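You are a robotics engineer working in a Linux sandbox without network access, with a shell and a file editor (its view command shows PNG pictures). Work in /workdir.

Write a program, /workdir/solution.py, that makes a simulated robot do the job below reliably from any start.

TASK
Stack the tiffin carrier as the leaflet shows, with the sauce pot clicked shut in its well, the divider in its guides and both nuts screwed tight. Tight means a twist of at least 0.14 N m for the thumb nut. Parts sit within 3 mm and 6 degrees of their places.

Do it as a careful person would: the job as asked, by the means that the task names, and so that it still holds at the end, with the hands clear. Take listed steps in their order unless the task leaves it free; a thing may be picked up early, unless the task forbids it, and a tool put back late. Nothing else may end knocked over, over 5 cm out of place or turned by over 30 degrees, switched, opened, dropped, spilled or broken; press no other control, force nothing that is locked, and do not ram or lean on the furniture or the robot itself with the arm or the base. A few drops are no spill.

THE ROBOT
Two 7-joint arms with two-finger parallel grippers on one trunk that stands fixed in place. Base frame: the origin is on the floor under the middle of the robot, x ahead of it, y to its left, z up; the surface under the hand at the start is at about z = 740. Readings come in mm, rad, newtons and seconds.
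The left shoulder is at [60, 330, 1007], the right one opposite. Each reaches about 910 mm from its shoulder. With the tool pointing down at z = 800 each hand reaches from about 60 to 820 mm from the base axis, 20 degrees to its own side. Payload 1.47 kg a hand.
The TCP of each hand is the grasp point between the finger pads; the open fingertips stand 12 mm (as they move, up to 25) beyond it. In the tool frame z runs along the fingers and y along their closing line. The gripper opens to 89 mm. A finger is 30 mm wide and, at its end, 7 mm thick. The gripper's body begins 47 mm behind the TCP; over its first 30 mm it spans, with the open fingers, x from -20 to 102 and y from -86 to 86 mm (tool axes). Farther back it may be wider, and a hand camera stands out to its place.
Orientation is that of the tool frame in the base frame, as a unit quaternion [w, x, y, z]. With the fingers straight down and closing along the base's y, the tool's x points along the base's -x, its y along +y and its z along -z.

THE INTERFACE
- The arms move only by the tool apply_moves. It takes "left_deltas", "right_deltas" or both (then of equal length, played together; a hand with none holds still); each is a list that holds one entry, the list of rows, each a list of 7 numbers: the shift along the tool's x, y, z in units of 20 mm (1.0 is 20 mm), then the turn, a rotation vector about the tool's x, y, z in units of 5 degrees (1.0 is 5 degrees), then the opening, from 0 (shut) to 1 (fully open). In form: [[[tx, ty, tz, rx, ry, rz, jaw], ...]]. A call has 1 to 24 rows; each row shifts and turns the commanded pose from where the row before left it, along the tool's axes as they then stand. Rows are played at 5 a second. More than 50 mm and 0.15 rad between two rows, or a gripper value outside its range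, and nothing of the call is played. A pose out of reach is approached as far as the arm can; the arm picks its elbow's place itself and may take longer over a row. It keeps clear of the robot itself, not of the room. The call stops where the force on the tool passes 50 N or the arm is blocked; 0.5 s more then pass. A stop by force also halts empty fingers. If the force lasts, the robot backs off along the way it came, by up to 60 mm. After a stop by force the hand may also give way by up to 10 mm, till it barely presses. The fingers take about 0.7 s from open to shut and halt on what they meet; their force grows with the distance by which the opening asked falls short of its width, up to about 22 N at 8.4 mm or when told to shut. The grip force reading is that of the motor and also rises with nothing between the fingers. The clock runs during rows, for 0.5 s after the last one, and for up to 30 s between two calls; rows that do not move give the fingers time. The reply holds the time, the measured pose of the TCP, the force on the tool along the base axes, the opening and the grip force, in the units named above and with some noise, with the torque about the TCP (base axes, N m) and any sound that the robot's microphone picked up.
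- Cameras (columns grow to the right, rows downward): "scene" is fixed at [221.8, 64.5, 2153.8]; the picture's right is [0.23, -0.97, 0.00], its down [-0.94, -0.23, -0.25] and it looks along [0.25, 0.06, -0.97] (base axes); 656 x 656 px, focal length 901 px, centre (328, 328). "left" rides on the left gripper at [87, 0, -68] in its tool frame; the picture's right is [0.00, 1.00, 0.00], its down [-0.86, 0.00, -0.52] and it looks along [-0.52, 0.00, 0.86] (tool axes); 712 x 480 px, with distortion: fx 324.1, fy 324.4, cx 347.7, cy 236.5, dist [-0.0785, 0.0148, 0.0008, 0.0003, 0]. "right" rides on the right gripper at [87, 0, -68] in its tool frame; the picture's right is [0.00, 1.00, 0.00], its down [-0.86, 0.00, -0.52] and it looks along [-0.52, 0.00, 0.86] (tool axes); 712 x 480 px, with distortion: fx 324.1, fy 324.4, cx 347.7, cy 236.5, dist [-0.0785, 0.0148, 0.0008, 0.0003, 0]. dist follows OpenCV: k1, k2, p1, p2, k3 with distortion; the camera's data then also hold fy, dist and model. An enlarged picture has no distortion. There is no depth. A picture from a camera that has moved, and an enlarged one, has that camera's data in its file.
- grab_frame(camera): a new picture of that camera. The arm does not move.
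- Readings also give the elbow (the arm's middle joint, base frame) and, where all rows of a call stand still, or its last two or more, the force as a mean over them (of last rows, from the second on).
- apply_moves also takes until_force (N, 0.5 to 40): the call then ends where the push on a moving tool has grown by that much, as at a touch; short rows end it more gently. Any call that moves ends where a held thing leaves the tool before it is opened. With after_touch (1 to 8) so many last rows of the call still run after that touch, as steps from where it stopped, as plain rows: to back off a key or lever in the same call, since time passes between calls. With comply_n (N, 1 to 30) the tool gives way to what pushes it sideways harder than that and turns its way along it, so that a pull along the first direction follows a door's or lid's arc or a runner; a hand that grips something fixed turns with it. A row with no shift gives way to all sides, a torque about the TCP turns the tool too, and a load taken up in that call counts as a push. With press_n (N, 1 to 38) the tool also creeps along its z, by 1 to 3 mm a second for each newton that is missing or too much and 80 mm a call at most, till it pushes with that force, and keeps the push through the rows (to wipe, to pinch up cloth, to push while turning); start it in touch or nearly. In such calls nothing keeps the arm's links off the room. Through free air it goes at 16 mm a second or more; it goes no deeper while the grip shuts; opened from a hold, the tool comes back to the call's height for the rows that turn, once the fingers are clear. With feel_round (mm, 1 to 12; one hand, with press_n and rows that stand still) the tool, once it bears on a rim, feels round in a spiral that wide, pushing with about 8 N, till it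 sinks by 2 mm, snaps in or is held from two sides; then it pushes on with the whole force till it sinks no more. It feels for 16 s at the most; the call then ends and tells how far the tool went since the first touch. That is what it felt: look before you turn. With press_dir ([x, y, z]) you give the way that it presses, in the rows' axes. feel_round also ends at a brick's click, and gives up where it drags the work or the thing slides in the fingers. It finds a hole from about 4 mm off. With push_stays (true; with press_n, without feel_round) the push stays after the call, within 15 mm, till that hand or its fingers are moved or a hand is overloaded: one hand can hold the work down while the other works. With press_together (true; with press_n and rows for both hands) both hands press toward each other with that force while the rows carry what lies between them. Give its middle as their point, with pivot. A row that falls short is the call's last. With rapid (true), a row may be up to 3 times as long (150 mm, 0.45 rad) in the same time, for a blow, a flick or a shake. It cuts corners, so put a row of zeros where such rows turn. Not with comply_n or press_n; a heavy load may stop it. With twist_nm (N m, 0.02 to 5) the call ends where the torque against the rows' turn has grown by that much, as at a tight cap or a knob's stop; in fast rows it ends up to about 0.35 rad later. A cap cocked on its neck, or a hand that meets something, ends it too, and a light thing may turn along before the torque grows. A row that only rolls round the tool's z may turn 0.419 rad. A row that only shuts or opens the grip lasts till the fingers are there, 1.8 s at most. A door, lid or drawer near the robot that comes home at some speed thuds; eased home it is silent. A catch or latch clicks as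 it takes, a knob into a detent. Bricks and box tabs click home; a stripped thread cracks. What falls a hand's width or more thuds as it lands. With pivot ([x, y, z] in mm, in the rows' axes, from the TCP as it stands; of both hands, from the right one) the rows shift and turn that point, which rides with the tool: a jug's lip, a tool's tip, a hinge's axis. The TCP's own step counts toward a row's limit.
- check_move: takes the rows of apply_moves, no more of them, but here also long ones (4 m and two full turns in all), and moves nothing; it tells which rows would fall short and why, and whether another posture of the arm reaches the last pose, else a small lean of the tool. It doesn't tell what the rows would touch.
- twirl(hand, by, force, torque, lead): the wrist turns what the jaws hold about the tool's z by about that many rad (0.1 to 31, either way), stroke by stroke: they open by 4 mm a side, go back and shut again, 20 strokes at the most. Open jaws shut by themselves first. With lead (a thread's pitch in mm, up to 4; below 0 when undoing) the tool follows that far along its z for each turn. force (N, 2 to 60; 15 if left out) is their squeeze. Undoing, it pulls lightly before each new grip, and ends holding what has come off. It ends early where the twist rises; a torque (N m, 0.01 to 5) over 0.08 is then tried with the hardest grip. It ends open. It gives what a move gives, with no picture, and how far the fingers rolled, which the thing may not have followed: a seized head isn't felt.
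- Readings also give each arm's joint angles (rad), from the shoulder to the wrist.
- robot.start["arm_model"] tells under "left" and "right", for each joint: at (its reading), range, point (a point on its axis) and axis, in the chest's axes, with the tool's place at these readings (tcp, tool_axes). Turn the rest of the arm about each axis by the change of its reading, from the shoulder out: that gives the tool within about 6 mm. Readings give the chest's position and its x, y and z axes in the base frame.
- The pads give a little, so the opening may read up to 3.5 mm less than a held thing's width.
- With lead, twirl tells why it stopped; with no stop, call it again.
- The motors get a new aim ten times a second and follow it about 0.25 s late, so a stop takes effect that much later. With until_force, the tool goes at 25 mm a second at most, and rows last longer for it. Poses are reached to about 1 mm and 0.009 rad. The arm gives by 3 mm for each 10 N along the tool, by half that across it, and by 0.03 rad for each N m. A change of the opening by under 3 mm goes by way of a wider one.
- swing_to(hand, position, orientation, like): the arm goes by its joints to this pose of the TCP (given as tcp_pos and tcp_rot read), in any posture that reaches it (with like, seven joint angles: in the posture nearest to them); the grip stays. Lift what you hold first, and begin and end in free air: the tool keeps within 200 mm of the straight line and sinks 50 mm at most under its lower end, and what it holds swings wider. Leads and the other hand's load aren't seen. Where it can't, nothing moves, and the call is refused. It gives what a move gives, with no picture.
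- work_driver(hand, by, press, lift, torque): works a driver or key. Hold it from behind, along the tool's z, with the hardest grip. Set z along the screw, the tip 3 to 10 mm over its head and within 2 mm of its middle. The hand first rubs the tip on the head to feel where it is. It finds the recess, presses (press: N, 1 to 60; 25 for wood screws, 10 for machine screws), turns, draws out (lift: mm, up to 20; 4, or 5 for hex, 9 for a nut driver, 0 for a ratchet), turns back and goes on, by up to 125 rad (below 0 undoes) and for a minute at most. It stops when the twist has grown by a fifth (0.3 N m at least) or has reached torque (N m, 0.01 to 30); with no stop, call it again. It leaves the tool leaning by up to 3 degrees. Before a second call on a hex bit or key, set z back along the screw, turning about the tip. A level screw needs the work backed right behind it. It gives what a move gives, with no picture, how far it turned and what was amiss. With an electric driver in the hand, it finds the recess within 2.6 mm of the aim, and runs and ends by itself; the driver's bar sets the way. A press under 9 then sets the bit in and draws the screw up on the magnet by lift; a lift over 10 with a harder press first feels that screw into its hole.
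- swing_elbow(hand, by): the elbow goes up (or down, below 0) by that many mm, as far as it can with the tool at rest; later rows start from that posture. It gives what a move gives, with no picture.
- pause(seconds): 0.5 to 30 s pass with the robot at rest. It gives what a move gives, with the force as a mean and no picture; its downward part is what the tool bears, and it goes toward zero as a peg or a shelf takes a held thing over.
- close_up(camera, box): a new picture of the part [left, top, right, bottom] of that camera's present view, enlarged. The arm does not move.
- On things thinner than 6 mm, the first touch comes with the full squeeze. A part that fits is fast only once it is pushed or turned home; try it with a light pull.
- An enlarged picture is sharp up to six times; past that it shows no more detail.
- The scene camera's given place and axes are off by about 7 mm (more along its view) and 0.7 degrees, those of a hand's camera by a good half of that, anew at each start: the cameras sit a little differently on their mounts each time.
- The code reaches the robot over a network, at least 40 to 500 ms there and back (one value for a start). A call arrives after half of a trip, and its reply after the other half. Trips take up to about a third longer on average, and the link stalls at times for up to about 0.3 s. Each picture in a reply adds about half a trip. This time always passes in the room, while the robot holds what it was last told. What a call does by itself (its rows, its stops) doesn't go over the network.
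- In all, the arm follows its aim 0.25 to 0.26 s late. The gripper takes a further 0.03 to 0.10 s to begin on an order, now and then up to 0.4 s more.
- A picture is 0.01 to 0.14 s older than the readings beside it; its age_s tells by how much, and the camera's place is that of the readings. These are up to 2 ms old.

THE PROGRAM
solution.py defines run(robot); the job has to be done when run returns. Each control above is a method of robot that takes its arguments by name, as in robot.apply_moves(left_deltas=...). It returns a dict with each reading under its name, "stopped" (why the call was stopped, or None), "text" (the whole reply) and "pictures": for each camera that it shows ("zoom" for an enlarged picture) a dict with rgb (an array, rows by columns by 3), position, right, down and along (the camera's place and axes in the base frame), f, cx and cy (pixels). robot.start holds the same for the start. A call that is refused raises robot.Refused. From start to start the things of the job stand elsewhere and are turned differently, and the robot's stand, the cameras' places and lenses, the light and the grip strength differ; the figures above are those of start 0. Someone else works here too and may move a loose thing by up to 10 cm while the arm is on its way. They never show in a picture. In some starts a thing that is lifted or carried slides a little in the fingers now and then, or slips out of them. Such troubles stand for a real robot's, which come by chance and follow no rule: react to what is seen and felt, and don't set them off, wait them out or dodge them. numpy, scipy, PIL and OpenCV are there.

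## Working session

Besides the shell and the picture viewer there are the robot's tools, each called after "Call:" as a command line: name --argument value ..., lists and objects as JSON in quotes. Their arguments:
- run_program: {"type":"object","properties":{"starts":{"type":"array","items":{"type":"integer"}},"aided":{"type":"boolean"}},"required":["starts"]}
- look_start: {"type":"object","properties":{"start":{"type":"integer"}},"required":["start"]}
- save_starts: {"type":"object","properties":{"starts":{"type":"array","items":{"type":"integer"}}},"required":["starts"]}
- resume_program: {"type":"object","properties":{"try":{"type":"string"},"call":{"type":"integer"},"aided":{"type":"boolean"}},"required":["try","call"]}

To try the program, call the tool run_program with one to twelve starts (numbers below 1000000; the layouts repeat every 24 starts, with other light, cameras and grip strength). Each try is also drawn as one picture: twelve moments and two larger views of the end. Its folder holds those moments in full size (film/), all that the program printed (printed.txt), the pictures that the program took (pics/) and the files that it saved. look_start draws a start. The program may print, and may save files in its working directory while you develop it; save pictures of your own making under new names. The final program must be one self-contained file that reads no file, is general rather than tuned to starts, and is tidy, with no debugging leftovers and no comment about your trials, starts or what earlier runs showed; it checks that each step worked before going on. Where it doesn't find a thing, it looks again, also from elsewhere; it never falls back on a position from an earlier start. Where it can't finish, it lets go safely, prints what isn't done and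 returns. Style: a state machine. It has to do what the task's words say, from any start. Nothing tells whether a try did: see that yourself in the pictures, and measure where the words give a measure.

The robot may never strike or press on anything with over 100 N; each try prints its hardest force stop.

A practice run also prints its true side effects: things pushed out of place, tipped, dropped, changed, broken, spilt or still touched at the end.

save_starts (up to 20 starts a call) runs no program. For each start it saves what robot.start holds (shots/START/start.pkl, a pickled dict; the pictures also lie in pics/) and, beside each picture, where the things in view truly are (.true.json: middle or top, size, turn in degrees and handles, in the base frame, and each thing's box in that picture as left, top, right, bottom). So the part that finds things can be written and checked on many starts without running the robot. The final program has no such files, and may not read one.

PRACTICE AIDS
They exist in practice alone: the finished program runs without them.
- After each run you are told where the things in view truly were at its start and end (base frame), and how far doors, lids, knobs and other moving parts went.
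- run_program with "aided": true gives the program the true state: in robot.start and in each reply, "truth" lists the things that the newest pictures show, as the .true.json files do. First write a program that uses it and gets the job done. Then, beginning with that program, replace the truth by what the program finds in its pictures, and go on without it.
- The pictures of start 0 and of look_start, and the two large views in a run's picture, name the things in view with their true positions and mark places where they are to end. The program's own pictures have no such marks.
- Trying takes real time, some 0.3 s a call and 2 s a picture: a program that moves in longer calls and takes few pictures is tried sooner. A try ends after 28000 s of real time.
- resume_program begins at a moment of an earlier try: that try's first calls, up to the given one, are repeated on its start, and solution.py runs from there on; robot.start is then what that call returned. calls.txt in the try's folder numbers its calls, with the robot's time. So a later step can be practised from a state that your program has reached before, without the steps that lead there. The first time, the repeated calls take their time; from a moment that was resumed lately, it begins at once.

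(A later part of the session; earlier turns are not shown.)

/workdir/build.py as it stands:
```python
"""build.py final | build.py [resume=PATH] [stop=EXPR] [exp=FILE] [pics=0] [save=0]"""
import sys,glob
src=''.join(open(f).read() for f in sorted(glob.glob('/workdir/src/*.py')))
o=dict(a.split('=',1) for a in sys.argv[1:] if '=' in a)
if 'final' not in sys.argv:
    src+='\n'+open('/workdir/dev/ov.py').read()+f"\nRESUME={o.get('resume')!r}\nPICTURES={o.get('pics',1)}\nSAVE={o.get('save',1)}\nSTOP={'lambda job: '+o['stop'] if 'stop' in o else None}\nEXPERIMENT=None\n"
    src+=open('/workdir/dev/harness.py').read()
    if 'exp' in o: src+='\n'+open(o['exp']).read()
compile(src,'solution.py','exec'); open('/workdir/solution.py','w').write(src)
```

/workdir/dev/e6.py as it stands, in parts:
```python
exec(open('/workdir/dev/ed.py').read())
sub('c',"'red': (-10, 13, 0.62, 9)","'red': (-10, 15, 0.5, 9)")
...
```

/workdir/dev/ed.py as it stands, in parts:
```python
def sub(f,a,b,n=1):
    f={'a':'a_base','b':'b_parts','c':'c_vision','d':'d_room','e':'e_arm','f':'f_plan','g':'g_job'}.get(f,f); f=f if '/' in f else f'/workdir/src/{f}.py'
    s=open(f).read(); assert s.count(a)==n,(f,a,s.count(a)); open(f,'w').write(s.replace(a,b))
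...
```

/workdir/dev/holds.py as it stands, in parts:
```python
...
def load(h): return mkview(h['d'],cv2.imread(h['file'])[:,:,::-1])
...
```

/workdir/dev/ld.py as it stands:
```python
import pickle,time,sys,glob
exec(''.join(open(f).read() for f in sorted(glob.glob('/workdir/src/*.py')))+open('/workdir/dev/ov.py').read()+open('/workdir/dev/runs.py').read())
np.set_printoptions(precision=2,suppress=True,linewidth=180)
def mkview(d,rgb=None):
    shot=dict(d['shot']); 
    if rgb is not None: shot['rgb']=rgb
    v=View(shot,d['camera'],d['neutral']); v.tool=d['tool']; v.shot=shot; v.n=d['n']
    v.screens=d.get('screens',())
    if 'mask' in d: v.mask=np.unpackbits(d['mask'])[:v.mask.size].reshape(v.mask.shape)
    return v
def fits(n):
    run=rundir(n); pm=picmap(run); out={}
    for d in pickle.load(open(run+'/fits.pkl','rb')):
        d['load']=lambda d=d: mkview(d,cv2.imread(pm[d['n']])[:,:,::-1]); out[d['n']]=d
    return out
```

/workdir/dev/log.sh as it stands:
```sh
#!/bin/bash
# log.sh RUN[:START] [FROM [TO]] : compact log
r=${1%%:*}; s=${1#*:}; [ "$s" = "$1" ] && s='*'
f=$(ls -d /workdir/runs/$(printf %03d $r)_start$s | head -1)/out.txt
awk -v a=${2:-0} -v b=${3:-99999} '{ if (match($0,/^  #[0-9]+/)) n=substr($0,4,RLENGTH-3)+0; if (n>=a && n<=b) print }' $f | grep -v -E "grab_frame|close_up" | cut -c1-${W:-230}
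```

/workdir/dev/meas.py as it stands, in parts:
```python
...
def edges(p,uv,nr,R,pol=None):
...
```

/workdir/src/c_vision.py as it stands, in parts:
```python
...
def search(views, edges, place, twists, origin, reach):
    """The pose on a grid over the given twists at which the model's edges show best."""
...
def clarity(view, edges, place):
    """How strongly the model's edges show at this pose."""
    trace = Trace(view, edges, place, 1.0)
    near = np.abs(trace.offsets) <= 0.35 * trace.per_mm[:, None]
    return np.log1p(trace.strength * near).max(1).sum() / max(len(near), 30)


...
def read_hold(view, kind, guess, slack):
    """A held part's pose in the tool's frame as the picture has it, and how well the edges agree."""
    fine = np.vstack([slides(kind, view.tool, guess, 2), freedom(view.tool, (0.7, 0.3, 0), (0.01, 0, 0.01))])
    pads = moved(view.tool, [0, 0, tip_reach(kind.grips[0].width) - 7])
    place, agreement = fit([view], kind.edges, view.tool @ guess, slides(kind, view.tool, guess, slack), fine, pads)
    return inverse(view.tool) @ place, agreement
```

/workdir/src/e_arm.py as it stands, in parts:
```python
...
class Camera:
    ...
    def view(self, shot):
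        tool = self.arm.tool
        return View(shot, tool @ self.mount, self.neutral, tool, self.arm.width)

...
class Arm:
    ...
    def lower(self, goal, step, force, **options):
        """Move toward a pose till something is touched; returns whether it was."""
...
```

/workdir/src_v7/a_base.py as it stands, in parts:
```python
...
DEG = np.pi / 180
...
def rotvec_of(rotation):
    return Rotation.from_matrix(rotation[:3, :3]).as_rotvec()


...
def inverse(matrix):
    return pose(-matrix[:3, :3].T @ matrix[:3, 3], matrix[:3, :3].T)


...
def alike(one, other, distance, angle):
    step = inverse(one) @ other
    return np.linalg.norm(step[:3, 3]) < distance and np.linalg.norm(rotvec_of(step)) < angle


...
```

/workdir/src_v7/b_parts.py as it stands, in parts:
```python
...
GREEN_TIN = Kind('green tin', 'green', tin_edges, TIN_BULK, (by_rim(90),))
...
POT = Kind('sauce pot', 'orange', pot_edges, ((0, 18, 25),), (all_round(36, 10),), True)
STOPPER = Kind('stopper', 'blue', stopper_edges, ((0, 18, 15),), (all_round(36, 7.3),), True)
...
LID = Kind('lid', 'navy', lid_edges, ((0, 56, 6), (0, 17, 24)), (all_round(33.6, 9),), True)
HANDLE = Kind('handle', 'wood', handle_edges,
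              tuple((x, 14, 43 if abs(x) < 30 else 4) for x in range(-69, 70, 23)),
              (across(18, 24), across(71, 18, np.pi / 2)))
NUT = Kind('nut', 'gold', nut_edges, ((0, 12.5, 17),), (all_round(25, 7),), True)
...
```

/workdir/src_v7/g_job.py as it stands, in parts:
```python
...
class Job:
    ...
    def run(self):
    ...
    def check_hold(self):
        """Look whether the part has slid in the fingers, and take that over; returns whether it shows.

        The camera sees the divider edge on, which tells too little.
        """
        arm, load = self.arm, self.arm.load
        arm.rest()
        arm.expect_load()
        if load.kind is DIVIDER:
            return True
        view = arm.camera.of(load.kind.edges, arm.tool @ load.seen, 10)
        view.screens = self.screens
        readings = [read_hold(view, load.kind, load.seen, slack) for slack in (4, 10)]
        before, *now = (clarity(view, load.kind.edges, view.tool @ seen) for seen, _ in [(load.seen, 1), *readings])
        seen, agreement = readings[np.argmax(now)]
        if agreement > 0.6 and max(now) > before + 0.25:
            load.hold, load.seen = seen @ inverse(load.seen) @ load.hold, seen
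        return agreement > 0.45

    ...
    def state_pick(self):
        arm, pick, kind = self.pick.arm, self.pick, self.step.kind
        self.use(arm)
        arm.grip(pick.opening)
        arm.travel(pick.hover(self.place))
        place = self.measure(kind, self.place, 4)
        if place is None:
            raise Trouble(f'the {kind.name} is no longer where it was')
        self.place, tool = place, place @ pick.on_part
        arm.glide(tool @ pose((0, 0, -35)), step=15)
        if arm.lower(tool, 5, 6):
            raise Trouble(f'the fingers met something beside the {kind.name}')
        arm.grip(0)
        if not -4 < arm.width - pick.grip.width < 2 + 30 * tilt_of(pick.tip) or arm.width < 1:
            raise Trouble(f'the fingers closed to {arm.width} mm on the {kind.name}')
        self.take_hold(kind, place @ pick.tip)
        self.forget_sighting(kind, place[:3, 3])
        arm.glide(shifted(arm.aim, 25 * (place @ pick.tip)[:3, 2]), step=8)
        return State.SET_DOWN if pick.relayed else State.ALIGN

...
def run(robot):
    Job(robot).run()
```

```bash
cd /workdir && python3 - <<'E'
exec(open('/workdir/dev/ed.py').read())
sub('g',"""        readings = [read_hold(view, load.kind, load.seen, slack) for slack in (4, 10)]
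        before, *now = (clarity(view, load.kind.edges, view.tool @ seen) for seen, _ in [(load.seen, 1), *readings])
        seen, agreement = readings[np.argmax(now)]
        if agreement > 0.6 and max(now) > before + 0.25:
            load.hold, load.seen = seen @ inverse(load.seen) @ load.hold, seen
""","""        seen, agreement = follow_hold(view, load.kind, load.seen)
        if seen is not load.seen:
            load.hold, load.seen = seen @ inverse(load.seen) @ load.hold, seen
""")
s=open('src/c_vision.py').read()
open('src/c_vision.py','w').write(s+'''

def follow_hold(view, kind, before):
    """A held part's pose in the tool's frame, and how well the edges agree; `before` unless it has plainly slid.

    Things behind the part may pass for its edges, so the wide search is made only where the narrow one leaves doubt.
    """
    readings = [read_hold(view, kind, before, 4)]
    if readings[0][1] < 0.8 or not alike(readings[0][0], before, 2, 3 * DEG):
        readings.append(read_hold(view, kind, before, 10))
    then, *now = (clarity(view, kind.edges, view.tool @ hold) for hold in (before, *(hold for hold, _ in readings)))
    (seen, agreement), best = max(zip(readings, now), key=lambda entry: entry[0][1] * entry[1])
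    return seen if agreement > 0.6 and best > then + 0.25 else before, agreement
''')
sub('g',"""        if arm.lower(tool, 5, 6):
""","""        if arm.lower(tool, 5, 6) or not alike(arm.tool, tool, 6, 4 * DEG):
""")
E
cat > dev/t37.py <<'E'
exec(open('/workdir/dev/ld.py').read())
import re,os
K={k.edges.__name__:k for k in(GREEN_TIN,POT,STOPPER,LID,HANDLE,NUT)}
for f in sorted(glob.glob('runs/02[0145]_start*/out.txt')):
    L=open(f).read().split('\n'); F=None; run=os.path.dirname(f)
    for i,l in enumerate(L):
        if l.startswith('!! slid'):
            m=re.search(r'#(\d+) ',L[i-1])
            if not m or 'read_hold' not in L[i-1]: continue
            n=int(m[1]); F=F or fits(run[5:8]+':'+run.split('start')[1]); d=F[n]; v=d['load'](); k=K[d['edges']]
            before=inverse(v.tool)@d['guess']; seen,ag=follow_hold(v,k,before); D=seen@inverse(before)
            old=np.array(re.search(r'\[(.*?)\]',l)[1].split(),float)
            if np.linalg.norm(old-D[:3,3])>0.7: print(run[5:],n,l[8:70],'NOW',D[:3,3].round(1),(rotvec_of(D)/DEG).round(1),round(ag,2))
E
python3 dev/t37.py; grep -h -B1 "miss" runs/02[45]_start*/out.txt | grep -A1 "'until_force': 6" | grep miss | head
```

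```text
020_start53 132 green tin ENTER [-0.5 -0.3  0.8] [-0.   0.5  0.5] NOW [-0. -0.  0.] [0. 0. 0.] 0.92
   miss [-1.23  0.79 -1.8 ]
   miss [ 1.34 -1.37 -0.85]
   miss [ 0.59 -1.09 -1.65]
   miss [ 4.26 -6.82 15.51]Traceback (most recent call last):
  File "/workdir/dev/t37.py", line 10, in <module>
    n=int(m[1]); F=F or fits(run[5:8]+':'+run.split('start')[1]); d=F[n]; v=d['load'](); k=K[d['edges']]
                                                                    ~^^^
KeyError: 394
```

```bash
cd /workdir && sed -i "s/; d=F\[n\]; v=/\n            if n not in F: continue\n            d=F[n]; v=/" dev/t37.py && python3 dev/t37.py; cat /tmp/mc?.txt | grep -c MC
```

```text
020_start53 132 green tin ENTER [-0.5 -0.3  0.8] [-0.   0.5  0.5] NOW [-0. -0.  0.] [0. 0. 0.] 0.92
024_start58 353 yellow tin ALIGN [0.9 0.2 5.5] [ 0.4  0.5 -0.9] NOW [ 0.9 -0.   4.7] [-0.6  0.  -0.8] 0.96
025_start79 286 stopper ENTER [11.6 -0.2 -6.1] [-0.2 -6.2 -0.1] NOW [ 0. -0. -0.] [0. 0. 0.] 0.98
025_start79 307 stopper RECOVER [-4.2  0.1  6.5] [  0.  -14.4   0. ] NOW [-3.2  0.   3. ] [ 0.2 -4.   0.1] 1.0
299
```

```bash
sleep 570; cat /tmp/mc?.txt | grep -c MC
```

```text
767
```

```bash
sleep 480; cat /tmp/mc?.txt | grep -c MC; grep -h NONE /tmp/mc?.txt | sort -k3,3 -k2,2n; grep -hv "^MC" /tmp/mc?.txt | cut -c1-150; pgrep -f mc.py
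```

```text
1080
MC 3 handle 895 -295 63 frame 614 142 wall 496.0 NONE:the hand cannot look at [ 895. -295.  740.]
MC 5 handle 922 -172 82 frame 630 140 wall 492.0 NONE
MC 5 handle 949 -115 82 frame 630 140 wall 492.0 NONE
MC 6 handle 891 -189 7 frame 593 154 wall 492.0 NONE
MC 6 handle 926 -159 7 frame 593 154 wall 492.0 NONE
MC 8 handle 871 -288 -8 frame 634 153 wall 488.0 NONE:the hand cannot look at [ 871. -288.  740.]
MC 8 handle 874 -307 -8 frame 634 153 wall 488.0 NONE:the hand cannot look at [ 874. -307.  740.]
MC 10 handle 930 -82 0 frame 641 170 wall 492.0 NONE
MC 11 handle 894 -92 -163 frame 652 140 wall 500.0 NONE
MC 11 handle 903 -246 -163 frame 652 140 wall 500.0 NONE:the hand cannot look at [ 903. -246.  740.]
MC 11 handle 909 -228 -163 frame 652 140 wall 500.0 NONE:the hand cannot look at [ 909. -228.  740.]
MC 12 handle 890 -224 -38 frame 618 121 wall 492.0 NONE
MC 12 handle 909 -107 -38 frame 618 121 wall 492.0 NONE
MC 12 handle 929 -248 -38 frame 618 121 wall 492.0 NONE:the hand cannot look at [ 929. -248.  740.]
MC 12 handle 958 -157 -38 frame 618 121 wall 492.0 NONE:the hand cannot look at [ 958. -157.  740.]
MC 19 handle 866 -30 8 frame 613 256 wall 596.0 NONE
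MC 2 nut 822 78 138 frame 613 161 wall 500.0 NONE
MC 2 nut 887 -58 138 frame 613 161 wall 500.0 NONE
MC 5 nut 710 97 -124 frame 630 140 wall 492.0 NONE
MC 6 nut 501 143 97 frame 593 154 wall 492.0 NONE
MC 12 nut 561 190 -68 frame 618 121 wall 492.0 NONE
MC 15 nut 591 241 -74 frame 628 163 wall 500.0 NONE
0 done 10 t2151 calls 1133 pics 297 cpu 107 sauce pot:l20Rg13 lid:r10Rg37 handle:r10Rg27
2 done 10 t2149 calls 1119 pics 292 cpu 111 divider:l10g33 handle:r30Rg44 nut:r50Rg6
4 done 10 t2120 calls 1111 pics 292 cpu 104 handle:r10Rg25 nut:l20Rg6
6 done 10 t2098 calls 1107 pics 292 cpu 112 lid:r10Rg49 handle:r30Rg42
8 done 10 t2085 calls 1099 pics 290 cpu 102 divider:l10g7 lid:r0Rg43 handle:r30Rg79
10 done 10 t2052 calls 1079 pics 286 cpu 102 divider:l20s2g11 handle:r30Rg43
12 done 10 t2112 calls 1105 pics 290 cpu 114 divider:l12s12g26 lid:r0Rg42 handle:r50Rg63
14 done 10 t2119 calls 1111 pics 292 cpu 104 divider:l10g41 lid:r0Rg43 handle:r20Rg60
16 done 10 t2100 calls 1109 pics 294 cpu 96 divider:l30s2g14 lid:r0Rg25 handle:r10Rg27
       unreachable row ALIGN green tin [ 708.  180. 1012.] stretch 640
18 done 10 t2024 calls 1074 pics 287 cpu 88 divider:l10g23 handle:r20Rg73
20 done 10 t2084 calls 1104 pics 293 cpu 99 divider:l31s6g5 lid:r20Rg48 handle:r0Rg26
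22 done 10 t2070 calls 1100 pics 292 cpu 100 handle:r0Rg21 nut:l10Rg4
1 done 10 t2084 calls 1103 pics 292 cpu 101 divider:l10g6 lid:l20Rg18 handle:r20Rg38 nut:l0g8
3 done 10 t2101 calls 1105 pics 292 cpu 105 lid:r0Rg67 handle:r30Rg26
5 done 10 t2187 calls 1141 pics 298 cpu 119 divider:l21s6g27 lid:r10Rg28 handle:r50Rg18 nut:l10Rg8
7 done 10 t2086 calls 1101 pics 291 cpu 107 stopper:l10Rg25 divider:l30g7 handle:r20Rg27
9 done 10 t2175 calls 1137 pics 298 cpu 132 stopper:r0Rg36 divider:l2s2g30 lid:r10Rg35 handle:r30Rg91
11 done 10 t2131 calls 1127 pics 298 cpu 118 stopper:l20Rg6 divider:l10g8 lid:r0Rg41 handle:r30Rg44 nut:l0g6
13 done 10 t2133 calls 1116 pics 292 cpu 102 handle:r10Rg75 nut:l20Rg18
15 done 10 t2129 calls 1115 pics 293 cpu 117 divider:l20g22 handle:r0Rg18 nut:l10Rg5
17 done 10 t2144 calls 1131 pics 298 cpu 98 stopper:l10Rg18 divider:l6s6g26 lid:r10Rg32 handle:r0Rg67
19 done 10 t2188 calls 1143 pics 298 cpu 115 lid:l10Rg46 handle:r20Rg29 nut:l20Rg5
21 done 10 t2132 calls 1129 pics 298 cpu 107 divider:l2s2g44 lid:r10Rg53 handle:r0Rg91 nut:l40Rg14
23 done 10 t2098 calls 1105 pics 292 cpu 89 divider:l10g5 lid:r10Rg42 handle:r0Rg98
```

```bash
cd /workdir && awk 'length>120{print FILENAME": "FNR}' src/*.py; python3 build.py && python3 -c "import ast;ast.parse(open('solution.py').read())"
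```

```text
(no output)
```

Call:
run_program --starts '[96,98,100,101,105,107,109,111,115,117,118,122]'

```text
start 96: the program ran to its end; ended at 1100 s after 899 calls; force stops 0; side effects: none; picture: runs/026_start96/film.png
truly, at the start (base frame, mm): tiffin frame middle [605.0, 175.0, 832.0], turned -86.0 degrees; green tiffin tin middle [427.0, 404.0, 762.0], turned -100.0 degrees; yellow tiffin tin middle [774.0, 336.0, 762.0], turned -87.0 degrees; pink tiffin tin middle [547.0, -111.0, 762.0], turned -106.0 degrees; divider middle [715.0, 97.0, 761.0], turned -91.0 degrees; sauce pot middle [785.0, 88.0, 752.0], turned -12.0 degrees; tiffin lid middle [715.0, -46.0, 752.0], turned -97.0 degrees; tiffin handle middle [766.0, -169.0, 761.0], turned 16.0 degrees; sauce pot stopper middle [471.0, 110.0, 747.0], turned 154.0 degrees; thumb nut middle [534.0, 293.0, 748.0], turned -172.0 degrees; thumb nut middle [596.0, 349.0, 748.0], turned -76.0 degrees; pink baby bottle middle [560.0, -425.0, 796.0], turned -90.0 degrees; teal baby bottle middle [645.0, -425.0, 796.0], turned -90.0 degrees; bottle caddy middle [640.0, -575.0, 756.0], turned -90.0 degrees; pink collar middle [560.0, -340.0, 749.0], turned -90.0 degrees; blue powder pot middle [560.0, -730.0, 761.0], turned -90.0 degrees
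truly, at the end (base frame, mm): tiffin frame middle [606.0, 175.0, 832.0], turned -86.0 degrees; green tiffin tin middle [607.0, 175.0, 770.0], turned 94.0 degrees; yellow tiffin tin middle [607.0, 177.0, 811.0], turned -86.0 degrees; pink tiffin tin middle [607.0, 175.0, 852.0], turned -86.0 degrees; tiffin lid middle [608.0, 175.0, 883.0], turned -76.0 degrees; tiffin handle middle [606.0, -66.0, 751.0], turned 17.0 degrees; thumb nut middle [534.0, 293.0, 748.0], turned -172.0 degrees; thumb nut middle [596.0, 349.0, 748.0], turned -76.0 degrees; pink baby bottle middle [560.0, -425.0, 796.0], turned -90.0 degrees; pink collar middle [560.0, -340.0, 749.0], turned -90.0 degrees
andle is nowhere to be seen
find_part the handle is nowhere to be seen
find_part the handle is nowhere to be seen
find_part the handle is nowhere to be seen
find_part the handle is nowhere to be seen
find_part the handle is nowhere to be seen
Not done: the handle
Not done: the nut
Not done: the nut

start 98: the program ran to its end; ended at 1409 s after 891 calls; force stops 0; side effects: none; picture: runs/026_start98/film.png
truly, at the start (base frame, mm): tiffin frame middle [613.0, 162.0, 832.0], turned -72.0 degrees; green tiffin tin middle [528.0, 369.0, 762.0], turned -70.0 degrees; yellow tiffin tin middle [756.0, 397.0, 762.0], turned -177.0 degrees; pink tiffin tin middle [377.0, -21.0, 762.0], turned -74.0 degrees; divider middle [761.0, 141.0, 761.0], turned -66.0 degrees; sauce pot middle [745.0, 233.0, 752.0], turned -141.0 degrees; tiffin lid middle [622.0, -44.0, 752.0], turned -99.0 degrees; tiffin handle middle [836.0, -161.0, 761.0], turned -179.0 degrees; sauce pot stopper middle [426.0, 127.0, 747.0], turned 91.0 degrees; thumb nut middle [830.0, 21.0,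 748.0], turned 138.0 degrees; thumb nut middle [444.0, 217.0, 748.0], turned -17.0 degrees; pink hood middle [560.0, -255.0, 763.0], turned -90.0 degrees; teal hood middle [645.0, -255.0, 763.0], turned -90.0 degrees; yellow hood middle [730.0, -255.0, 763.0], turned -90.0 degrees; pink collar middle [560.0, -340.0, 749.0], turned -90.0 degrees; teal collar middle [645.0, -340.0, 749.0], turned -90.0 degrees
truly, at the end (base frame, mm): tiffin frame middle [613.0, 162.0, 832.0], turned -74.0 degrees; green tiffin tin middle [612.0, 162.0, 770.0], turned 106.0 degrees; yellow tiffin tin middle [612.0, 163.0, 811.0], turned -74.0 degrees; pink tiffin tin middle [613.0, 163.0, 852.0], turned -74.0 degrees; tiffin lid middle [612.0, 162.0, 883.0], turned -82.0 degrees; tiffin handle middle [612.0, 163.0, 917.0], turned 105.0 degrees; thumb nut middle [593.0, 228.0, 908.0], turned 94.0 degrees; thumb nut middle [632.0, 96.0, 908.0], turned -45.0 degrees; pink baby bottle middle [560.0, -425.0, 796.0], turned -90.0 degrees; pink collar middle [560.0, -340.0, 749.0], turned -90.0 degrees

start 100: the program ran to its end; ended at 1349 s after 932 calls; force stops 0; side effects: none; picture: runs/026_start100/film.png
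truly, at the start (base frame, mm): tiffin frame middle [637.0, 221.0, 832.0], turned -83.0 degrees; green tiffin tin middle [392.0, 430.0, 762.0], turned -4.0 degrees; yellow tiffin tin middle [716.0, 453.0, 762.0], turned 21.0 degrees; pink tiffin tin middle [527.0, -15.0, 762.0], turned -151.0 degrees; divider middle [755.0, 252.0, 761.0], turned -100.0 degrees; sauce pot middle [561.0, 382.0, 752.0], turned -90.0 degrees; tiffin lid middle [707.0, 38.0, 752.0], turned -102.0 degrees; tiffin handle middle [730.0, -64.0, 761.0], turned 1.0 degrees; sauce pot stopper middle [458.0, 292.0, 747.0], turned 138.0 degrees; thumb nut middle [484.0, 165.0, 748.0], turned -99.0 degrees; thumb nut middle [814.0, 239.0, 748.0], turned -26.0 degrees; pink hood middle [560.0, -155.0, 763.0], turned -90.0 degrees; teal hood middle [645.0, -155.0, 763.0], turned -90.0 degrees; pink collar middle [560.0, -240.0, 749.0], turned -90.0 degrees; pink baby bottle middle [560.0, -325.0, 796.0], turned -90.0 degrees
truly, at the end (base frame, mm): tiffin frame middle [636.0, 222.0, 832.0], turned -84.0 degrees; green tiffin tin middle [637.0, 222.0, 770.0], turned -84.0 degrees; yellow tiffin tin middle [637.0, 221.0, 811.0], turned -84.0 degrees; pink tiffin tin middle [637.0, 222.0, 852.0], turned -83.0 degrees; tiffin lid middle [637.0, 221.0, 883.0], turned -81.0 degrees; tiffin handle middle [636.0, 222.0, 916.0], turned 96.0 degrees; thumb nut middle [628.0, 290.0, 908.0], turned -73.0 degrees; thumb nut middle [644.0, 153.0, 908.0], turned -71.0 degrees; pink baby bottle middle [560.0, -325.0, 796.0], turned -90.0 degrees; blue powder pot middle [560.0, -630.0, 761.0], turned -90.0 degrees

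start 101: the program ran to its end; ended at 2013 s after 1534 calls; force stops 0; side effects: none; picture: runs/026_start101/film.png
truly, at the start (base frame, mm): tiffin frame middle [630.0, 140.0, 832.0], turned -90.0 degrees; green tiffin tin middle [396.0, 334.0, 762.0], turned 125.0 degrees; yellow tiffin tin middle [705.0, 357.0, 762.0], turned -44.0 degrees; pink tiffin tin middle [545.0, -56.0, 762.0], turned 89.0 degrees; divider middle [790.0, 133.0, 761.0], turned -120.0 degrees; sauce pot middle [531.0, 205.0, 752.0], turned 24.0 degrees; tiffin lid middle [723.0, -59.0, 752.0], turned -11.0 degrees; tiffin handle middle [894.0, -120.0, 761.0], turned 82.0 degrees; sauce pot stopper middle [484.0, 90.0, 747.0], turned 130.0 degrees; thumb nut middle [722.0, 43.0, 748.0], turned -124.0 degrees; thumb nut middle [763.0, 224.0, 748.0], turned -172.0 degrees; pink hood middle [560.0, -255.0, 763.0], turned -90.0 degrees; teal hood middle [645.0, -255.0, 763.0], turned -90.0 degrees; pink collar middle [560.0, -340.0, 749.0], turned -90.0 degrees; yellow hood middle [730.0, -255.0, 763.0], turned -90.0 degrees; teal collar middle [645.0, -340.0, 749.0], turned -90.0 degrees
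truly, at the end (base frame, mm): tiffin frame middle [631.0, 141.0, 832.0], turned -89.0 degrees; green tiffin tin middle [631.0, 141.0, 770.0], turned 91.0 degrees; yellow tiffin tin middle [631.0, 141.0, 811.0], turned -88.0 degrees; pink tiffin tin middle [631.0, 140.0, 852.0], turned 92.0 degrees; tiffin lid middle [632.0, 141.0, 883.0], turned 6.0 degrees; tiffin handle middle [631.0, 140.0, 916.0], turned -89.0 degrees; thumb nut middle [632.0, 72.0, 908.0], turned -125.0 degrees; thumb nut middle [630.0, 210.0, 908.0], turned -159.0 degrees; pink collar middle [560.0, -340.0, 749.0], turned -90.0 degrees
tin is nowhere to be seen
calibrate the green tin is nowhere to be seen
calibrate the green tin is nowhere to be seen
calibrate the green tin is nowhere to be seen
calibrate the green tin is nowhere to be seen
calibrate the green tin is nowhere to be seen
pick the pink tin is no longer where it was

start 105: the program ran to its end; ended at 890 s after 715 calls; force stops 0; side effects: none; picture: runs/026_start105/film.png
truly, at the start (base frame, mm): tiffin frame middle [576.0, 162.0, 832.0], turned 78.0 degrees; green tiffin tin middle [588.0, 355.0, 762.0], turned -95.0 degrees; yellow tiffin tin middle [759.0, 419.0, 762.0], turned -1.0 degrees; pink tiffin tin middle [519.0, -59.0, 762.0], turned 30.0 degrees; divider middle [762.0, 206.0, 761.0], turned -100.0 degrees; sauce pot middle [470.0, 389.0, 752.0], turned -57.0 degrees; tiffin lid middle [746.0, -54.0, 752.0], turned -94.0 degrees; tiffin handle middle [859.0, -190.0, 761.0], turned -19.0 degrees; sauce pot stopper middle [626.0, -188.0, 747.0], turned -66.0 degrees; thumb nut middle [454.0, 185.0, 748.0], turned 74.0 degrees; thumb nut middle [698.0, 271.0, 748.0], turned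 -40.0 degrees; pink hood middle [560.0, -255.0, 763.0], turned -90.0 degrees; teal hood middle [645.0, -255.0, 763.0], turned -90.0 degrees; pink collar middle [560.0, -340.0, 749.0], turned -90.0 degrees; pink baby bottle middle [560.0, -425.0, 796.0], turned -90.0 degrees; teal collar middle [645.0, -340.0, 749.0], turned -90.0 degrees
truly, at the end (base frame, mm): tiffin frame middle [576.0, 162.0, 832.0], turned 78.0 degrees; green tiffin tin middle [588.0, 355.0, 762.0], turned -95.0 degrees; yellow tiffin tin middle [759.0, 419.0, 762.0], turned -1.0 degrees; pink tiffin tin middle [519.0, -59.0, 762.0], turned 30.0 degrees; divider middle [762.0, 206.0, 761.0], turned -100.0 degrees; sauce pot middle [470.0, 389.0, 752.0], turned -57.0 degrees; tiffin lid middle [746.0, -54.0, 752.0], turned -94.0 degrees; tiffin handle middle [859.0, -190.0, 761.0], turned -19.0 degrees; sauce pot stopper middle [626.0, -188.0, 747.0], turned -66.0 degrees; thumb nut middle [454.0, 185.0, 748.0], turned 74.0 degrees; thumb nut middle [698.0, 271.0, 748.0], turned -40.0 degrees; pink baby bottle middle [560.0, -425.0, 796.0], turned -90.0 degrees; pink collar middle [560.0, -340.0, 749.0], turned -90.0 degrees
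te the green tin is nowhere to be seen
calibrate the green tin is nowhere to be seen
Not done: the green tin
Not done: the sauce pot
Not done: the stopper
Not done: the yellow tin
Not done: the divider
Not done: the pink tin
Not done: the lid
Not done: the handle
Not done: the nut
Not done: the nut

start 107: the program ran to its end; ended at 1404 s after 936 calls; force stops 0; side effects: none; picture: runs/026_start107/film.png
truly, at the start (base frame, mm): tiffin frame middle [652.0, 139.0, 832.0], turned -85.0 degrees; green tiffin tin middle [487.0, 355.0, 762.0], turned 176.0 degrees; yellow tiffin tin middle [730.0, 323.0, 762.0], turned 177.0 degrees; pink tiffin tin middle [493.0, -120.0, 762.0], turned -160.0 degrees; divider middle [755.0, 191.0, 761.0], turned -89.0 degrees; sauce pot middle [501.0, 170.0, 752.0], turned 36.0 degrees; tiffin lid middle [683.0, -58.0, 752.0], turned -158.0 degrees; tiffin handle middle [854.0, -163.0, 761.0], turned -163.0 degrees; sauce pot stopper middle [819.0, 146.0, 747.0], turned 157.0 degrees; thumb nut middle [575.0, 18.0, 748.0], turned -120.0 degrees; thumb nut middle [548.0, 106.0, 748.0], turned -14.0 degrees; pink hood middle [560.0, -255.0, 763.0], turned -90.0 degrees; teal hood middle [645.0, -255.0, 763.0], turned -90.0 degrees; pink collar middle [560.0, -340.0, 749.0], turned -90.0 degrees; pink baby bottle middle [560.0, -425.0, 796.0], turned -90.0 degrees; teal collar middle [645.0, -340.0, 749.0], turned -90.0 degrees
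truly, at the end (base frame, mm): tiffin frame middle [651.0, 139.0, 832.0], turned -85.0 degrees; green tiffin tin middle [652.0, 139.0, 770.0], turned 95.0 degrees; yellow tiffin tin middle [652.0, 139.0, 811.0], turned -86.0 degrees; pink tiffin tin middle [652.0, 139.0, 852.0], turned -86.0 degrees; tiffin lid middle [652.0, 139.0, 883.0], turned -123.0 degrees; tiffin handle middle [651.0, 139.0, 916.0], turned 95.0 degrees; thumb nut middle [657.0, 71.0, 908.0], turned -116.0 degrees; thumb nut middle [645.0, 208.0, 908.0], turned -158.0 degrees; pink baby bottle middle [560.0, -425.0, 796.0], turned -90.0 degrees; pink collar middle [560.0, -340.0, 749.0], turned -90.0 degrees
pick the handle is no longer where it was

start 109: the program ran to its end; ended at 1347 s after 930 calls; force stops 0; side effects: none; picture: runs/026_start109/film.png
truly, at the start (base frame, mm): tiffin frame middle [572.0, 206.0, 832.0], turned 179.0 degrees; green tiffin tin middle [580.0, 434.0, 762.0], turned -93.0 degrees; yellow tiffin tin middle [758.0, 424.0, 762.0], turned 168.0 degrees; pink tiffin tin middle [386.0, 33.0, 762.0], turned 68.0 degrees; divider middle [743.0, 193.0, 761.0], turned -95.0 degrees; sauce pot middle [499.0, 311.0, 752.0], turned -53.0 degrees; tiffin lid middle [642.0, 47.0, 752.0], turned -80.0 degrees; tiffin handle middle [744.0, -93.0, 761.0], turned -4.0 degrees; sauce pot stopper middle [401.0, 264.0, 747.0], turned -51.0 degrees; thumb nut middle [792.0, 107.0, 748.0], turned 11.0 degrees; thumb nut middle [371.0, 343.0, 748.0], turned -2.0 degrees; pink hood middle [560.0, -155.0, 763.0], turned -90.0 degrees; teal hood middle [645.0, -155.0, 763.0], turned -90.0 degrees; pink collar middle [560.0, -240.0, 749.0], turned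 -90.0 degrees; yellow hood middle [730.0, -155.0, 763.0], turned -90.0 degrees; pink baby bottle middle [560.0, -325.0, 796.0], turned -90.0 degrees
truly, at the end (base frame, mm): tiffin frame middle [572.0, 206.0, 832.0], turned 177.0 degrees; green tiffin tin middle [572.0, 206.0, 770.0], turned 177.0 degrees; yellow tiffin tin middle [574.0, 206.0, 811.0], turned 177.0 degrees; pink tiffin tin middle [574.0, 206.0, 852.0], turned -3.0 degrees; tiffin lid middle [574.0, 205.0, 883.0], turned -68.0 degrees; tiffin handle middle [573.0, 206.0, 916.0], turned -3.0 degrees; thumb nut middle [503.0, 210.0, 908.0], turned 60.0 degrees; thumb nut middle [641.0, 203.0, 908.0], turned -49.0 degrees; blue powder pot middle [560.0, -630.0, 761.0], turned -90.0 degrees
!! slid green tin ENTER [0.2 0.1 0.5] [0.2 0.5 0.1]

start 111: the program ran to its end; ended at 1276 s after 907 calls; force stops 0; side effects: none; picture: runs/026_start111/film.png
truly, at the start (base frame, mm): tiffin frame middle [628.0, 163.0, 832.0], turned -91.0 degrees; green tiffin tin middle [570.0, 350.0, 762.0], turned -90.0 degrees; yellow tiffin tin middle [758.0, 357.0, 762.0], turned -94.0 degrees; pink tiffin tin middle [434.0, 2.0, 762.0], turned 146.0 degrees; divider middle [784.0, 160.0, 761.0], turned -77.0 degrees; sauce pot middle [436.0, 288.0, 752.0], turned -167.0 degrees; tiffin lid middle [681.0, -16.0, 752.0], turned -12.0 degrees; tiffin handle middle [723.0, -176.0, 761.0], turned -16.0 degrees; sauce pot stopper middle [437.0, 210.0, 747.0], turned 147.0 degrees; thumb nut middle [517.0, 217.0, 748.0], turned -74.0 degrees; thumb nut middle [656.0, 283.0, 748.0], turned -173.0 degrees; pink hood middle [560.0, -255.0, 763.0], turned -90.0 degrees; teal hood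 middle [645.0, -255.0, 763.0], turned -90.0 degrees; pink collar middle [560.0, -340.0, 749.0], turned -90.0 degrees; yellow hood middle [730.0, -255.0, 763.0], turned -90.0 degrees; teal collar middle [645.0, -340.0, 749.0], turned -90.0 degrees
truly, at the end (base frame, mm): tiffin frame middle [628.0, 163.0, 832.0], turned -91.0 degrees; green tiffin tin middle [629.0, 163.0, 770.0], turned -91.0 degrees; yellow tiffin tin middle [628.0, 162.0, 811.0], turned -92.0 degrees; pink tiffin tin middle [629.0, 163.0, 852.0], turned 89.0 degrees; tiffin lid middle [630.0, 164.0, 883.0], turned 11.0 degrees; tiffin handle middle [545.0, -130.0, 751.0], turned -17.0 degrees; thumb nut middle [517.0, 217.0, 748.0], turned -74.0 degrees; thumb nut middle [656.0, 283.0, 748.0], turned -173.0 degrees; pink collar middle [560.0, -340.0, 749.0], turned -90.0 degrees
andle is nowhere to be seen
find_part the handle is nowhere to be seen
find_part the handle is nowhere to be seen
find_part the handle is nowhere to be seen
find_part the handle is nowhere to be seen
find_part the handle is nowhere to be seen
Not done: the handle
Not done: the nut
Not done: the nut

start 115: the program ran to its end; ended at 1361 s after 889 calls; force stops 0; side effects: none; picture: runs/026_start115/film.png
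truly, at the start (base frame, mm): tiffin frame middle [613.0, 256.0, 832.0], turned -88.0 degrees; green tiffin tin middle [403.0, 377.0, 762.0], turned -136.0 degrees; yellow tiffin tin middle [746.0, 465.0, 762.0], turned -8.0 degrees; pink tiffin tin middle [571.0, 37.0, 762.0], turned -83.0 degrees; divider middle [755.0, 249.0, 761.0], turned -114.0 degrees; sauce pot middle [406.0, 220.0, 752.0], turned 159.0 degrees; tiffin lid middle [729.0, 55.0, 752.0], turned 86.0 degrees; tiffin handle middle [785.0, -64.0, 761.0], turned 8.0 degrees; sauce pot stopper middle [584.0, 417.0, 747.0], turned -175.0 degrees; thumb nut middle [751.0, 331.0, 748.0], turned 62.0 degrees; thumb nut middle [512.0, 241.0, 748.0], turned -142.0 degrees; pink hood middle [560.0, -155.0, 763.0], turned -90.0 degrees; teal hood middle [645.0, -155.0, 763.0], turned -90.0 degrees; pink collar middle [560.0, -240.0, 749.0], turned -90.0 degrees; yellow hood middle [730.0, -155.0, 763.0], turned -90.0 degrees; teal collar middle [645.0, -240.0, 749.0], turned -90.0 degrees
truly, at the end (base frame, mm): tiffin frame middle [613.0, 256.0, 832.0], turned -87.0 degrees; green tiffin tin middle [613.0, 255.0, 770.0], turned -86.0 degrees; yellow tiffin tin middle [613.0, 256.0, 811.0], turned 94.0 degrees; pink tiffin tin middle [613.0, 256.0, 852.0], turned 94.0 degrees; tiffin lid middle [613.0, 256.0, 883.0], turned 105.0 degrees; tiffin handle middle [612.0, 255.0, 916.0], turned 93.0 degrees; thumb nut middle [616.0, 187.0, 908.0], turned -10.0 degrees; thumb nut middle [609.0, 324.0, 908.0], turned 93.0 degrees; blue powder pot middle [560.0, -630.0, 761.0], turned -90.0 degrees
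!! slid green tin ALIGN [ 0.4 -0.3  1.9] [0.6 0.  0.1]
!! slid handle ALIGN [0.2 0.1 3.8] [0.2 0.1 0.1]

start 117: the program ran to its end; ended at 1541 s after 940 calls; force stops 0; side effects: none; picture: runs/026_start117/film.png
truly, at the start (base frame, mm): tiffin frame middle [584.0, 133.0, 832.0], turned -89.0 degrees; green tiffin tin middle [563.0, 383.0, 762.0], turned -5.0 degrees; yellow tiffin tin middle [755.0, 371.0, 762.0], turned 83.0 degrees; pink tiffin tin middle [593.0, -68.0, 762.0], turned -99.0 degrees; divider middle [748.0, 111.0, 761.0], turned -114.0 degrees; sauce pot middle [480.0, 241.0, 752.0], turned -87.0 degrees; tiffin lid middle [751.0, -49.0, 752.0], turned 104.0 degrees; tiffin handle middle [730.0, -193.0, 761.0], turned -175.0 degrees; sauce pot stopper middle [369.0, 32.0, 747.0], turned -78.0 degrees; thumb nut middle [488.0, 118.0, 748.0], turned -131.0 degrees; thumb nut middle [720.0, 208.0, 748.0], turned -156.0 degrees; pink hood middle [560.0, -255.0, 763.0], turned -90.0 degrees
truly, at the end (base frame, mm): tiffin frame middle [578.0, 134.0, 832.0], turned -92.0 degrees; green tiffin tin middle [579.0, 135.0, 770.0], turned 88.0 degrees; yellow tiffin tin middle [579.0, 134.0, 811.0], turned 88.0 degrees; pink tiffin tin middle [579.0, 134.0, 852.0], turned -92.0 degrees; tiffin lid middle [579.0, 133.0, 883.0], turned 117.0 degrees; tiffin handle middle [578.0, 135.0, 916.0], turned 88.0 degrees; thumb nut middle [580.0, 203.0, 908.0], turned -75.0 degrees; thumb nut middle [576.0, 65.0, 908.0], turned -158.0 degrees; pink baby bottle middle [560.0, -425.0, 796.0], turned -90.0 degrees; pink collar middle [560.0, -340.0, 749.0], turned -90.0 degrees
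pick the yellow tin is no longer where it was

start 118: the program ran to its end; ended at 1091 s after 708 calls; force stops 0; side effects: none; picture: runs/026_start118/film.png
truly, at the start (base frame, mm): tiffin frame middle [593.0, 159.0, 832.0], turned -89.0 degrees; green tiffin tin middle [538.0, 366.0, 762.0], turned 25.0 degrees; yellow tiffin tin middle [722.0, 378.0, 762.0], turned -88.0 degrees; pink tiffin tin middle [422.0, -118.0, 762.0], turned -166.0 degrees; divider middle [729.0, 235.0, 761.0], turned -110.0 degrees; sauce pot middle [411.0, 111.0, 752.0], turned 132.0 degrees; tiffin lid middle [636.0, -54.0, 752.0], turned 87.0 degrees; tiffin handle middle [636.0, -169.0, 761.0], turned -3.0 degrees; sauce pot stopper middle [490.0, 188.0, 747.0], turned -101.0 degrees; thumb nut middle [518.0, 40.0, 748.0], turned -10.0 degrees; thumb nut middle [691.0, 134.0, 748.0], turned -51.0 degrees; pink hood middle [560.0, -255.0, 763.0], turned -90.0 degrees; teal hood middle [645.0, -255.0, 763.0], turned -90.0 degrees; pink collar middle [560.0, -340.0, 749.0], turned -90.0 degrees; yellow hood middle [730.0, -255.0, 763.0], turned -90.0 degrees; teal collar middle [645.0, -340.0, 749.0], turned -90.0 degrees
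truly, at the end (base frame, mm): tiffin frame middle [593.0, 160.0, 832.0], turned -88.0 degrees; green tiffin tin middle [593.0, 161.0, 770.0], turned 92.0 degrees; yellow tiffin tin middle [593.0, 161.0, 811.0], turned -87.0 degrees; pink tiffin tin middle [593.0, 161.0, 852.0], turned 92.0 degrees; tiffin lid middle [594.0, 162.0, 883.0], turned 104.0 degrees; tiffin handle middle [593.0, 159.0, 917.0], turned -88.0 degrees; thumb nut middle [488.0, 54.0, 753.0], turned 179.0 degrees; thumb nut middle [691.0, 134.0, 748.0], turned -51.0 degrees; pink baby bottle middle [560.0, -425.0, 796.0], turned -90.0 degrees; pink collar middle [560.0, -340.0, 749.0], turned -90.0 degrees
is out of reach
set_down the left arm has no clear way to [ 554.   46. 1025.]
set_down the left arm has no clear way to [ 554.   46. 1025.]
set_down the left arm has no clear way to [ 554.   46. 1025.]
set_down the left arm has no clear way to [ 554.   46. 1025.]
Not done: the nut
Not done: the nut

start 122: the program ran to its end; ended at 1642 s after 924 calls; force stops 0; side effects: none; picture: runs/026_start122/film.png
truly, at the start (base frame, mm): tiffin frame middle [613.0, 162.0, 832.0], turned -72.0 degrees; green tiffin tin middle [528.0, 369.0, 762.0], turned -70.0 degrees; yellow tiffin tin middle [756.0, 397.0, 762.0], turned -177.0 degrees; pink tiffin tin middle [377.0, -21.0, 762.0], turned -74.0 degrees; divider middle [761.0, 141.0, 761.0], turned -66.0 degrees; sauce pot middle [745.0, 233.0, 752.0], turned -141.0 degrees; tiffin lid middle [622.0, -44.0, 752.0], turned -99.0 degrees; tiffin handle middle [836.0, -161.0, 761.0], turned -179.0 degrees; sauce pot stopper middle [426.0, 127.0, 747.0], turned 91.0 degrees; thumb nut middle [830.0, 21.0,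 748.0], turned 138.0 degrees; thumb nut middle [444.0, 217.0, 748.0], turned -17.0 degrees; pink hood middle [560.0, -255.0, 763.0], turned -90.0 degrees
truly, at the end (base frame, mm): tiffin frame middle [610.0, 163.0, 832.0], turned -76.0 degrees; green tiffin tin middle [611.0, 162.0, 770.0], turned 104.0 degrees; yellow tiffin tin middle [611.0, 162.0, 811.0], turned -76.0 degrees; pink tiffin tin middle [612.0, 163.0, 852.0], turned -76.0 degrees; tiffin lid middle [612.0, 163.0, 883.0], turned -85.0 degrees; tiffin handle middle [611.0, 162.0, 916.0], turned 105.0 degrees; thumb nut middle [594.0, 230.0, 908.0], turned 95.0 degrees; thumb nut middle [627.0, 96.0, 908.0], turned -48.0 degrees; pink baby bottle middle [560.0, -425.0, 796.0], turned -90.0 degrees; pink collar middle [560.0, -340.0, 749.0], turned -90.0 degrees
```

```bash
cd /workdir; for s in 96 111 105 101 118 117 122 98; do echo "$s snaps $(grep -c 'heard: snap' runs/026_start$s/out.txt) thud $(grep -c 'thud' runs/026_start$s/out.txt) leant $(grep -c leant runs/026_start$s/out.txt): $(awk '/^  #[0-9]+/{n=$1} /^!!/{printf "%s %s; ", n, substr($0,4,90)}' runs/026_start$s/out.txt | sed 's/TROUBLE state_//g' | cut -c1-700)"; done
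```

```text
96 snaps 1 thud 0 leant 0: #177 slid sauce pot SET_DOWN [-2.1  0.  -3.2] [0.1 2.3 0. ]; #378 slid pink tin ALIGN [0.3 0.1 2. ] [-0.4  0.2 -0.1]; #393 slid pink tin SEAT [-1.6  0.7  0.1] [0.6 5.4 0.1]; #461 slid lid ALIGN [ 0.1 -0.   2.5] [-0.  -0.9 -0. ]; #531 align the left hand was stopped: stopped in row 8 (left hand): the held thin; #580 find_part the handle is nowhere to be seen; #625 find_part the handle is nowhere to be seen; #670 find_part the handle is nowhere to be seen; #715 find_part the handle is nowhere to be seen; #760 find_part the handle is nowhere to be seen; #805 find_part the handle is nowhere to be seen; #850 find_part the handle is nowhere to be seen; #895 find_part the handle is nowhere to be se
111 snaps 1 thud 1 leant 0: #254 slid stopper ALIGN [ 0.8 -0.1 -0.4] [-0.1  0.  -0. ]; #259 slid stopper ENTER [-0.8  0.1  3. ] [0.3 0.  0. ]; #380 pick the fingers met something beside the pink tin; #418 align the left hand was stopped: stopped in row 1 (left hand): the held thin; #502 align the left hand was stopped: stopped in row 9 (left hand): the held thin; #542 slid lid ALIGN [-0.  0.  7.] [-0.1 -0.5  0. ]; #585 set_down the right hand was stopped: stopped in row 8 (right hand): the held; #627 find_part the handle is nowhere to be seen; #667 find_part the handle is nowhere to be seen; #706 find_part the handle is nowhere to be seen; #745 find_part the handle is nowhere to be seen; #786 find_part the handle is no
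105 snaps 0 thud 0 leant 0: #89 calibrate the green tin is nowhere to be seen; #173 calibrate the green tin is nowhere to be seen; #250 calibrate the green tin is nowhere to be seen; #327 calibrate the green tin is nowhere to be seen; #398 calibrate the green tin is nowhere to be seen; #469 calibrate the green tin is nowhere to be seen; #552 calibrate the green tin is nowhere to be seen; #635 calibrate the green tin is nowhere to be seen; #712 calibrate the green tin is nowhere to be seen; 
101 snaps 1 thud 0 leant 0: #83 calibrate the green tin is nowhere to be seen; #152 calibrate the green tin is nowhere to be seen; #232 calibrate the green tin is nowhere to be seen; #311 calibrate the green tin is nowhere to be seen; #380 calibrate the green tin is nowhere to be seen; #459 calibrate the green tin is nowhere to be seen; #527 calibrate the green tin is nowhere to be seen; #596 calibrate the green tin is nowhere to be seen; #944 pick the pink tin is no longer where it was; 
118 snaps 1 thud 0 leant 0: #136 slid green tin ALIGN [1.4 0.  5.2] [-0.7 -0.5 -0.9]; #238 slid stopper ALIGN [0.2 0.1 1.7] [0.4 0.1 0. ]; #243 slid stopper ENTER [-0.2  0.   2.6] [-0.1 -0.6 -0. ]; #281 slid yellow tin ALIGN [ 0.4 -0.   3.5] [-0.4  0.1 -0.3]; #368 pick the fingers met something beside the pink tin; #407 align the left hand was stopped: stopped in row 8 (left hand): the held thin; #608 align the left hand was stopped: stopped in row 7 (left hand): the held thin; #625 find_part the nut is out of reach; #638 find_part the nut is out of reach; #651 find_part the nut is out of reach; #664 find_part the nut is out of reach; #695 set_down the left arm has no clear way to [ 554.   46. 1025.]; #696 set_down the
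117 snaps 1 thud 0 leant 0: #247 pick the yellow tin is no longer where it was; 
122 snaps 1 thud 0 leant 0: 
98 snaps 1 thud 0 leant 0: 
```

```bash
cd /workdir && W=150 dev/log.sh 26:105 18 75 | grep -E "SPOT|FIT|TIN|TROUBLE|==" | cut -c1-150 | head -30; echo; W=150 dev/log.sh 26:101 18 60 | grep -E "SPOT|FIT|TIN|TROUBLE|==" | cut -c1-150 | head -12; grep -h "TIN #" runs/026_start101/out.txt | tr '\n' ' '
```

```text
 SPOT #18 frame: [588. 352.] [576. 162.] [779. 423.]
 FIT fit_level frame_edges #19 at [588.92 353.41 740.  ] yaw 84.1 tilt 0.0 moved [0.42 0.91 0.  ] [ 0.    0.   -1.94] agree 0.53
 FIT fit_roughly frame_edges #19 at [588.95 353.41 740.  ] yaw 84.1 tilt 0.0 moved [0.02 0.   0.  ] [0.   0.   0.04] agree 0.52
 FIT fit_roughly frame_edges #19 at [588.97 353.34 738.58] yaw 84.0 tilt 0.1 moved [ 0.02 -0.08 -1.42] [-0.04  0.15 -0.06] agree 0.56
== state_calibrate step 0 call 19 real 81
 SPOT #24 green tin: [579. 182.] [588. 355.]
 FIT fit_level tin_edges #30 at [574.48 171.07 740.  ] yaw 81.1 tilt 0.0 moved [ -4.52 -11.43   0.  ] [0.   0.   3.06] agree 0.29
 FIT fit_roughly tin_edges #30 at [576.8  165.61 740.  ] yaw 78.3 tilt 0.0 moved [ 2.32 -5.47  0.  ] [ 0.    0.   -2.81] agree 0.48
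 FIT fit_roughly tin_edges #30 at [578.01 163.21 734.27] yaw 78.4 tilt 2.7 moved [ 1.2  -2.39 -5.73] [-2.3   1.36  0.19] agree 0.61
 TIN #35 None []
 TIN #40 None []
 TIN #45 None []
 SPOT #50 green tin: [588. 354.] [582. 180.] [846.  -8.]
 SPOT #55 green tin: [588. 354.] [570. 150.] [859. 272.]
 SPOT #60 green tin: [858. -43.] [874. 214.] [861.   2.] [960.  50.]
 SPOT #65 green tin: [594. 164.] [906.  -9.] [884. 219.] [946. 108.] [862. -39.] [ 890. -129.] [866.  75.] [874. 280.] [904. -78.]
 FIT fit_level tin_edges #71 at [ 886.88 -133.65  740.  ] yaw 14.6 tilt 0.0 moved [-2.62 -4.65  0.  ] [0.   0.   0.61] agree 0.13
 FIT fit_roughly tin_edges #71 at [ 885.72 -133.34  740.  ] yaw 14.4 tilt 0.0 moved [-1.15  0.31  0.  ] [ 0.    0.   -0.18] agree 0.13
 FIT fit_roughly tin_edges #71 at [ 886.53 -134.01  740.67] yaw 14.6 tilt 1.2 moved [ 0.8  -0.67  0.67] [-1.12  0.28  0.21] agree 0.13

 SPOT #22 green tin: [596. 162.] [392. 334.]
 FIT fit_level tin_edges #23 at [393.29 333.19 740.  ] yaw 124.9 tilt 0.0 moved [ 0.79 -0.81  0.  ] [0.   0.   0.87] agree 0.49
 FIT fit_roughly tin_edges #23 at [393.02 332.93 740.  ] yaw 124.5 tilt 0.0 moved [-0.27 -0.26  0.  ] [ 0.    0.   -0.38] agree 0.48
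 FIT fit_roughly tin_edges #23 at [393.28 334.01 734.53] yaw 124.6 tilt 1.0 moved [ 0.26  1.08 -5.47] [-1.    0.21  0.11] agree 0.91
 TIN #29 None []
 TIN #34 None []
 TIN #39 None []
 SPOT #44 green tin: [624. 162.] [701. 358.] [402. 334.]
 FIT fit_level tin_edges #50 at [701.72 356.83 740.  ] yaw 135.2 tilt 0.0 moved [ 0.72 -0.67  0.  ] [ 0.    0.   -0.84] agree 0.57
 FIT fit_roughly tin_edges #50 at [701.66 356.81 740.  ] yaw 135.1 tilt 0.0 moved [-0.07 -0.02  0.  ] [ 0.    0.   -0.05] agree 0.58
 FIT fit_roughly tin_edges #50 at [701.48 357.8  734.86] yaw 135.2 tilt 0.5 moved [-0.18  0.99 -5.14] [-0.55 -0.03  0.12] agree 0.99
 TIN #55 yellow tin []
 TIN #29 None []  TIN #34 None []  TIN #39 None []  TIN #55 yellow tin []  TIN #101 yellow tin []  TIN #115 None []  TIN #120 None []  TIN #125 None []  TIN #169 yellow tin []  TIN #183 None []  TIN #188 None []  TIN #193 None []  TIN #232 pink tin [0.4]  TIN #249 yellow tin []  TIN #263 None []  TIN #268 None []  TIN #273 None []  TIN #311 pink tin []  TIN #328 yellow tin []  TIN #342 None []  TIN #347 None []  TIN #352 None []  TIN #397 yellow tin []  TIN #411 None []  TIN #416 None []  TIN #421 None []  TIN #459 pink tin [0.4]  TIN #476 yellow tin []  TIN #490 None []  TIN #495 None []  TIN #500 None []  TIN #544 yellow tin []  TIN #559 None []  TIN #564 None []  TIN #569 None []  TIN #613 yellow tin []  TIN #628 None []  TIN #633 green tin []  TIN #670 pink tin [0.5]  TIN #716 green tin []  TIN #846 yellow tin [0.5]  TIN #938 pink tin [0.5]  TIN #968 pink tin [0.5] 
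```

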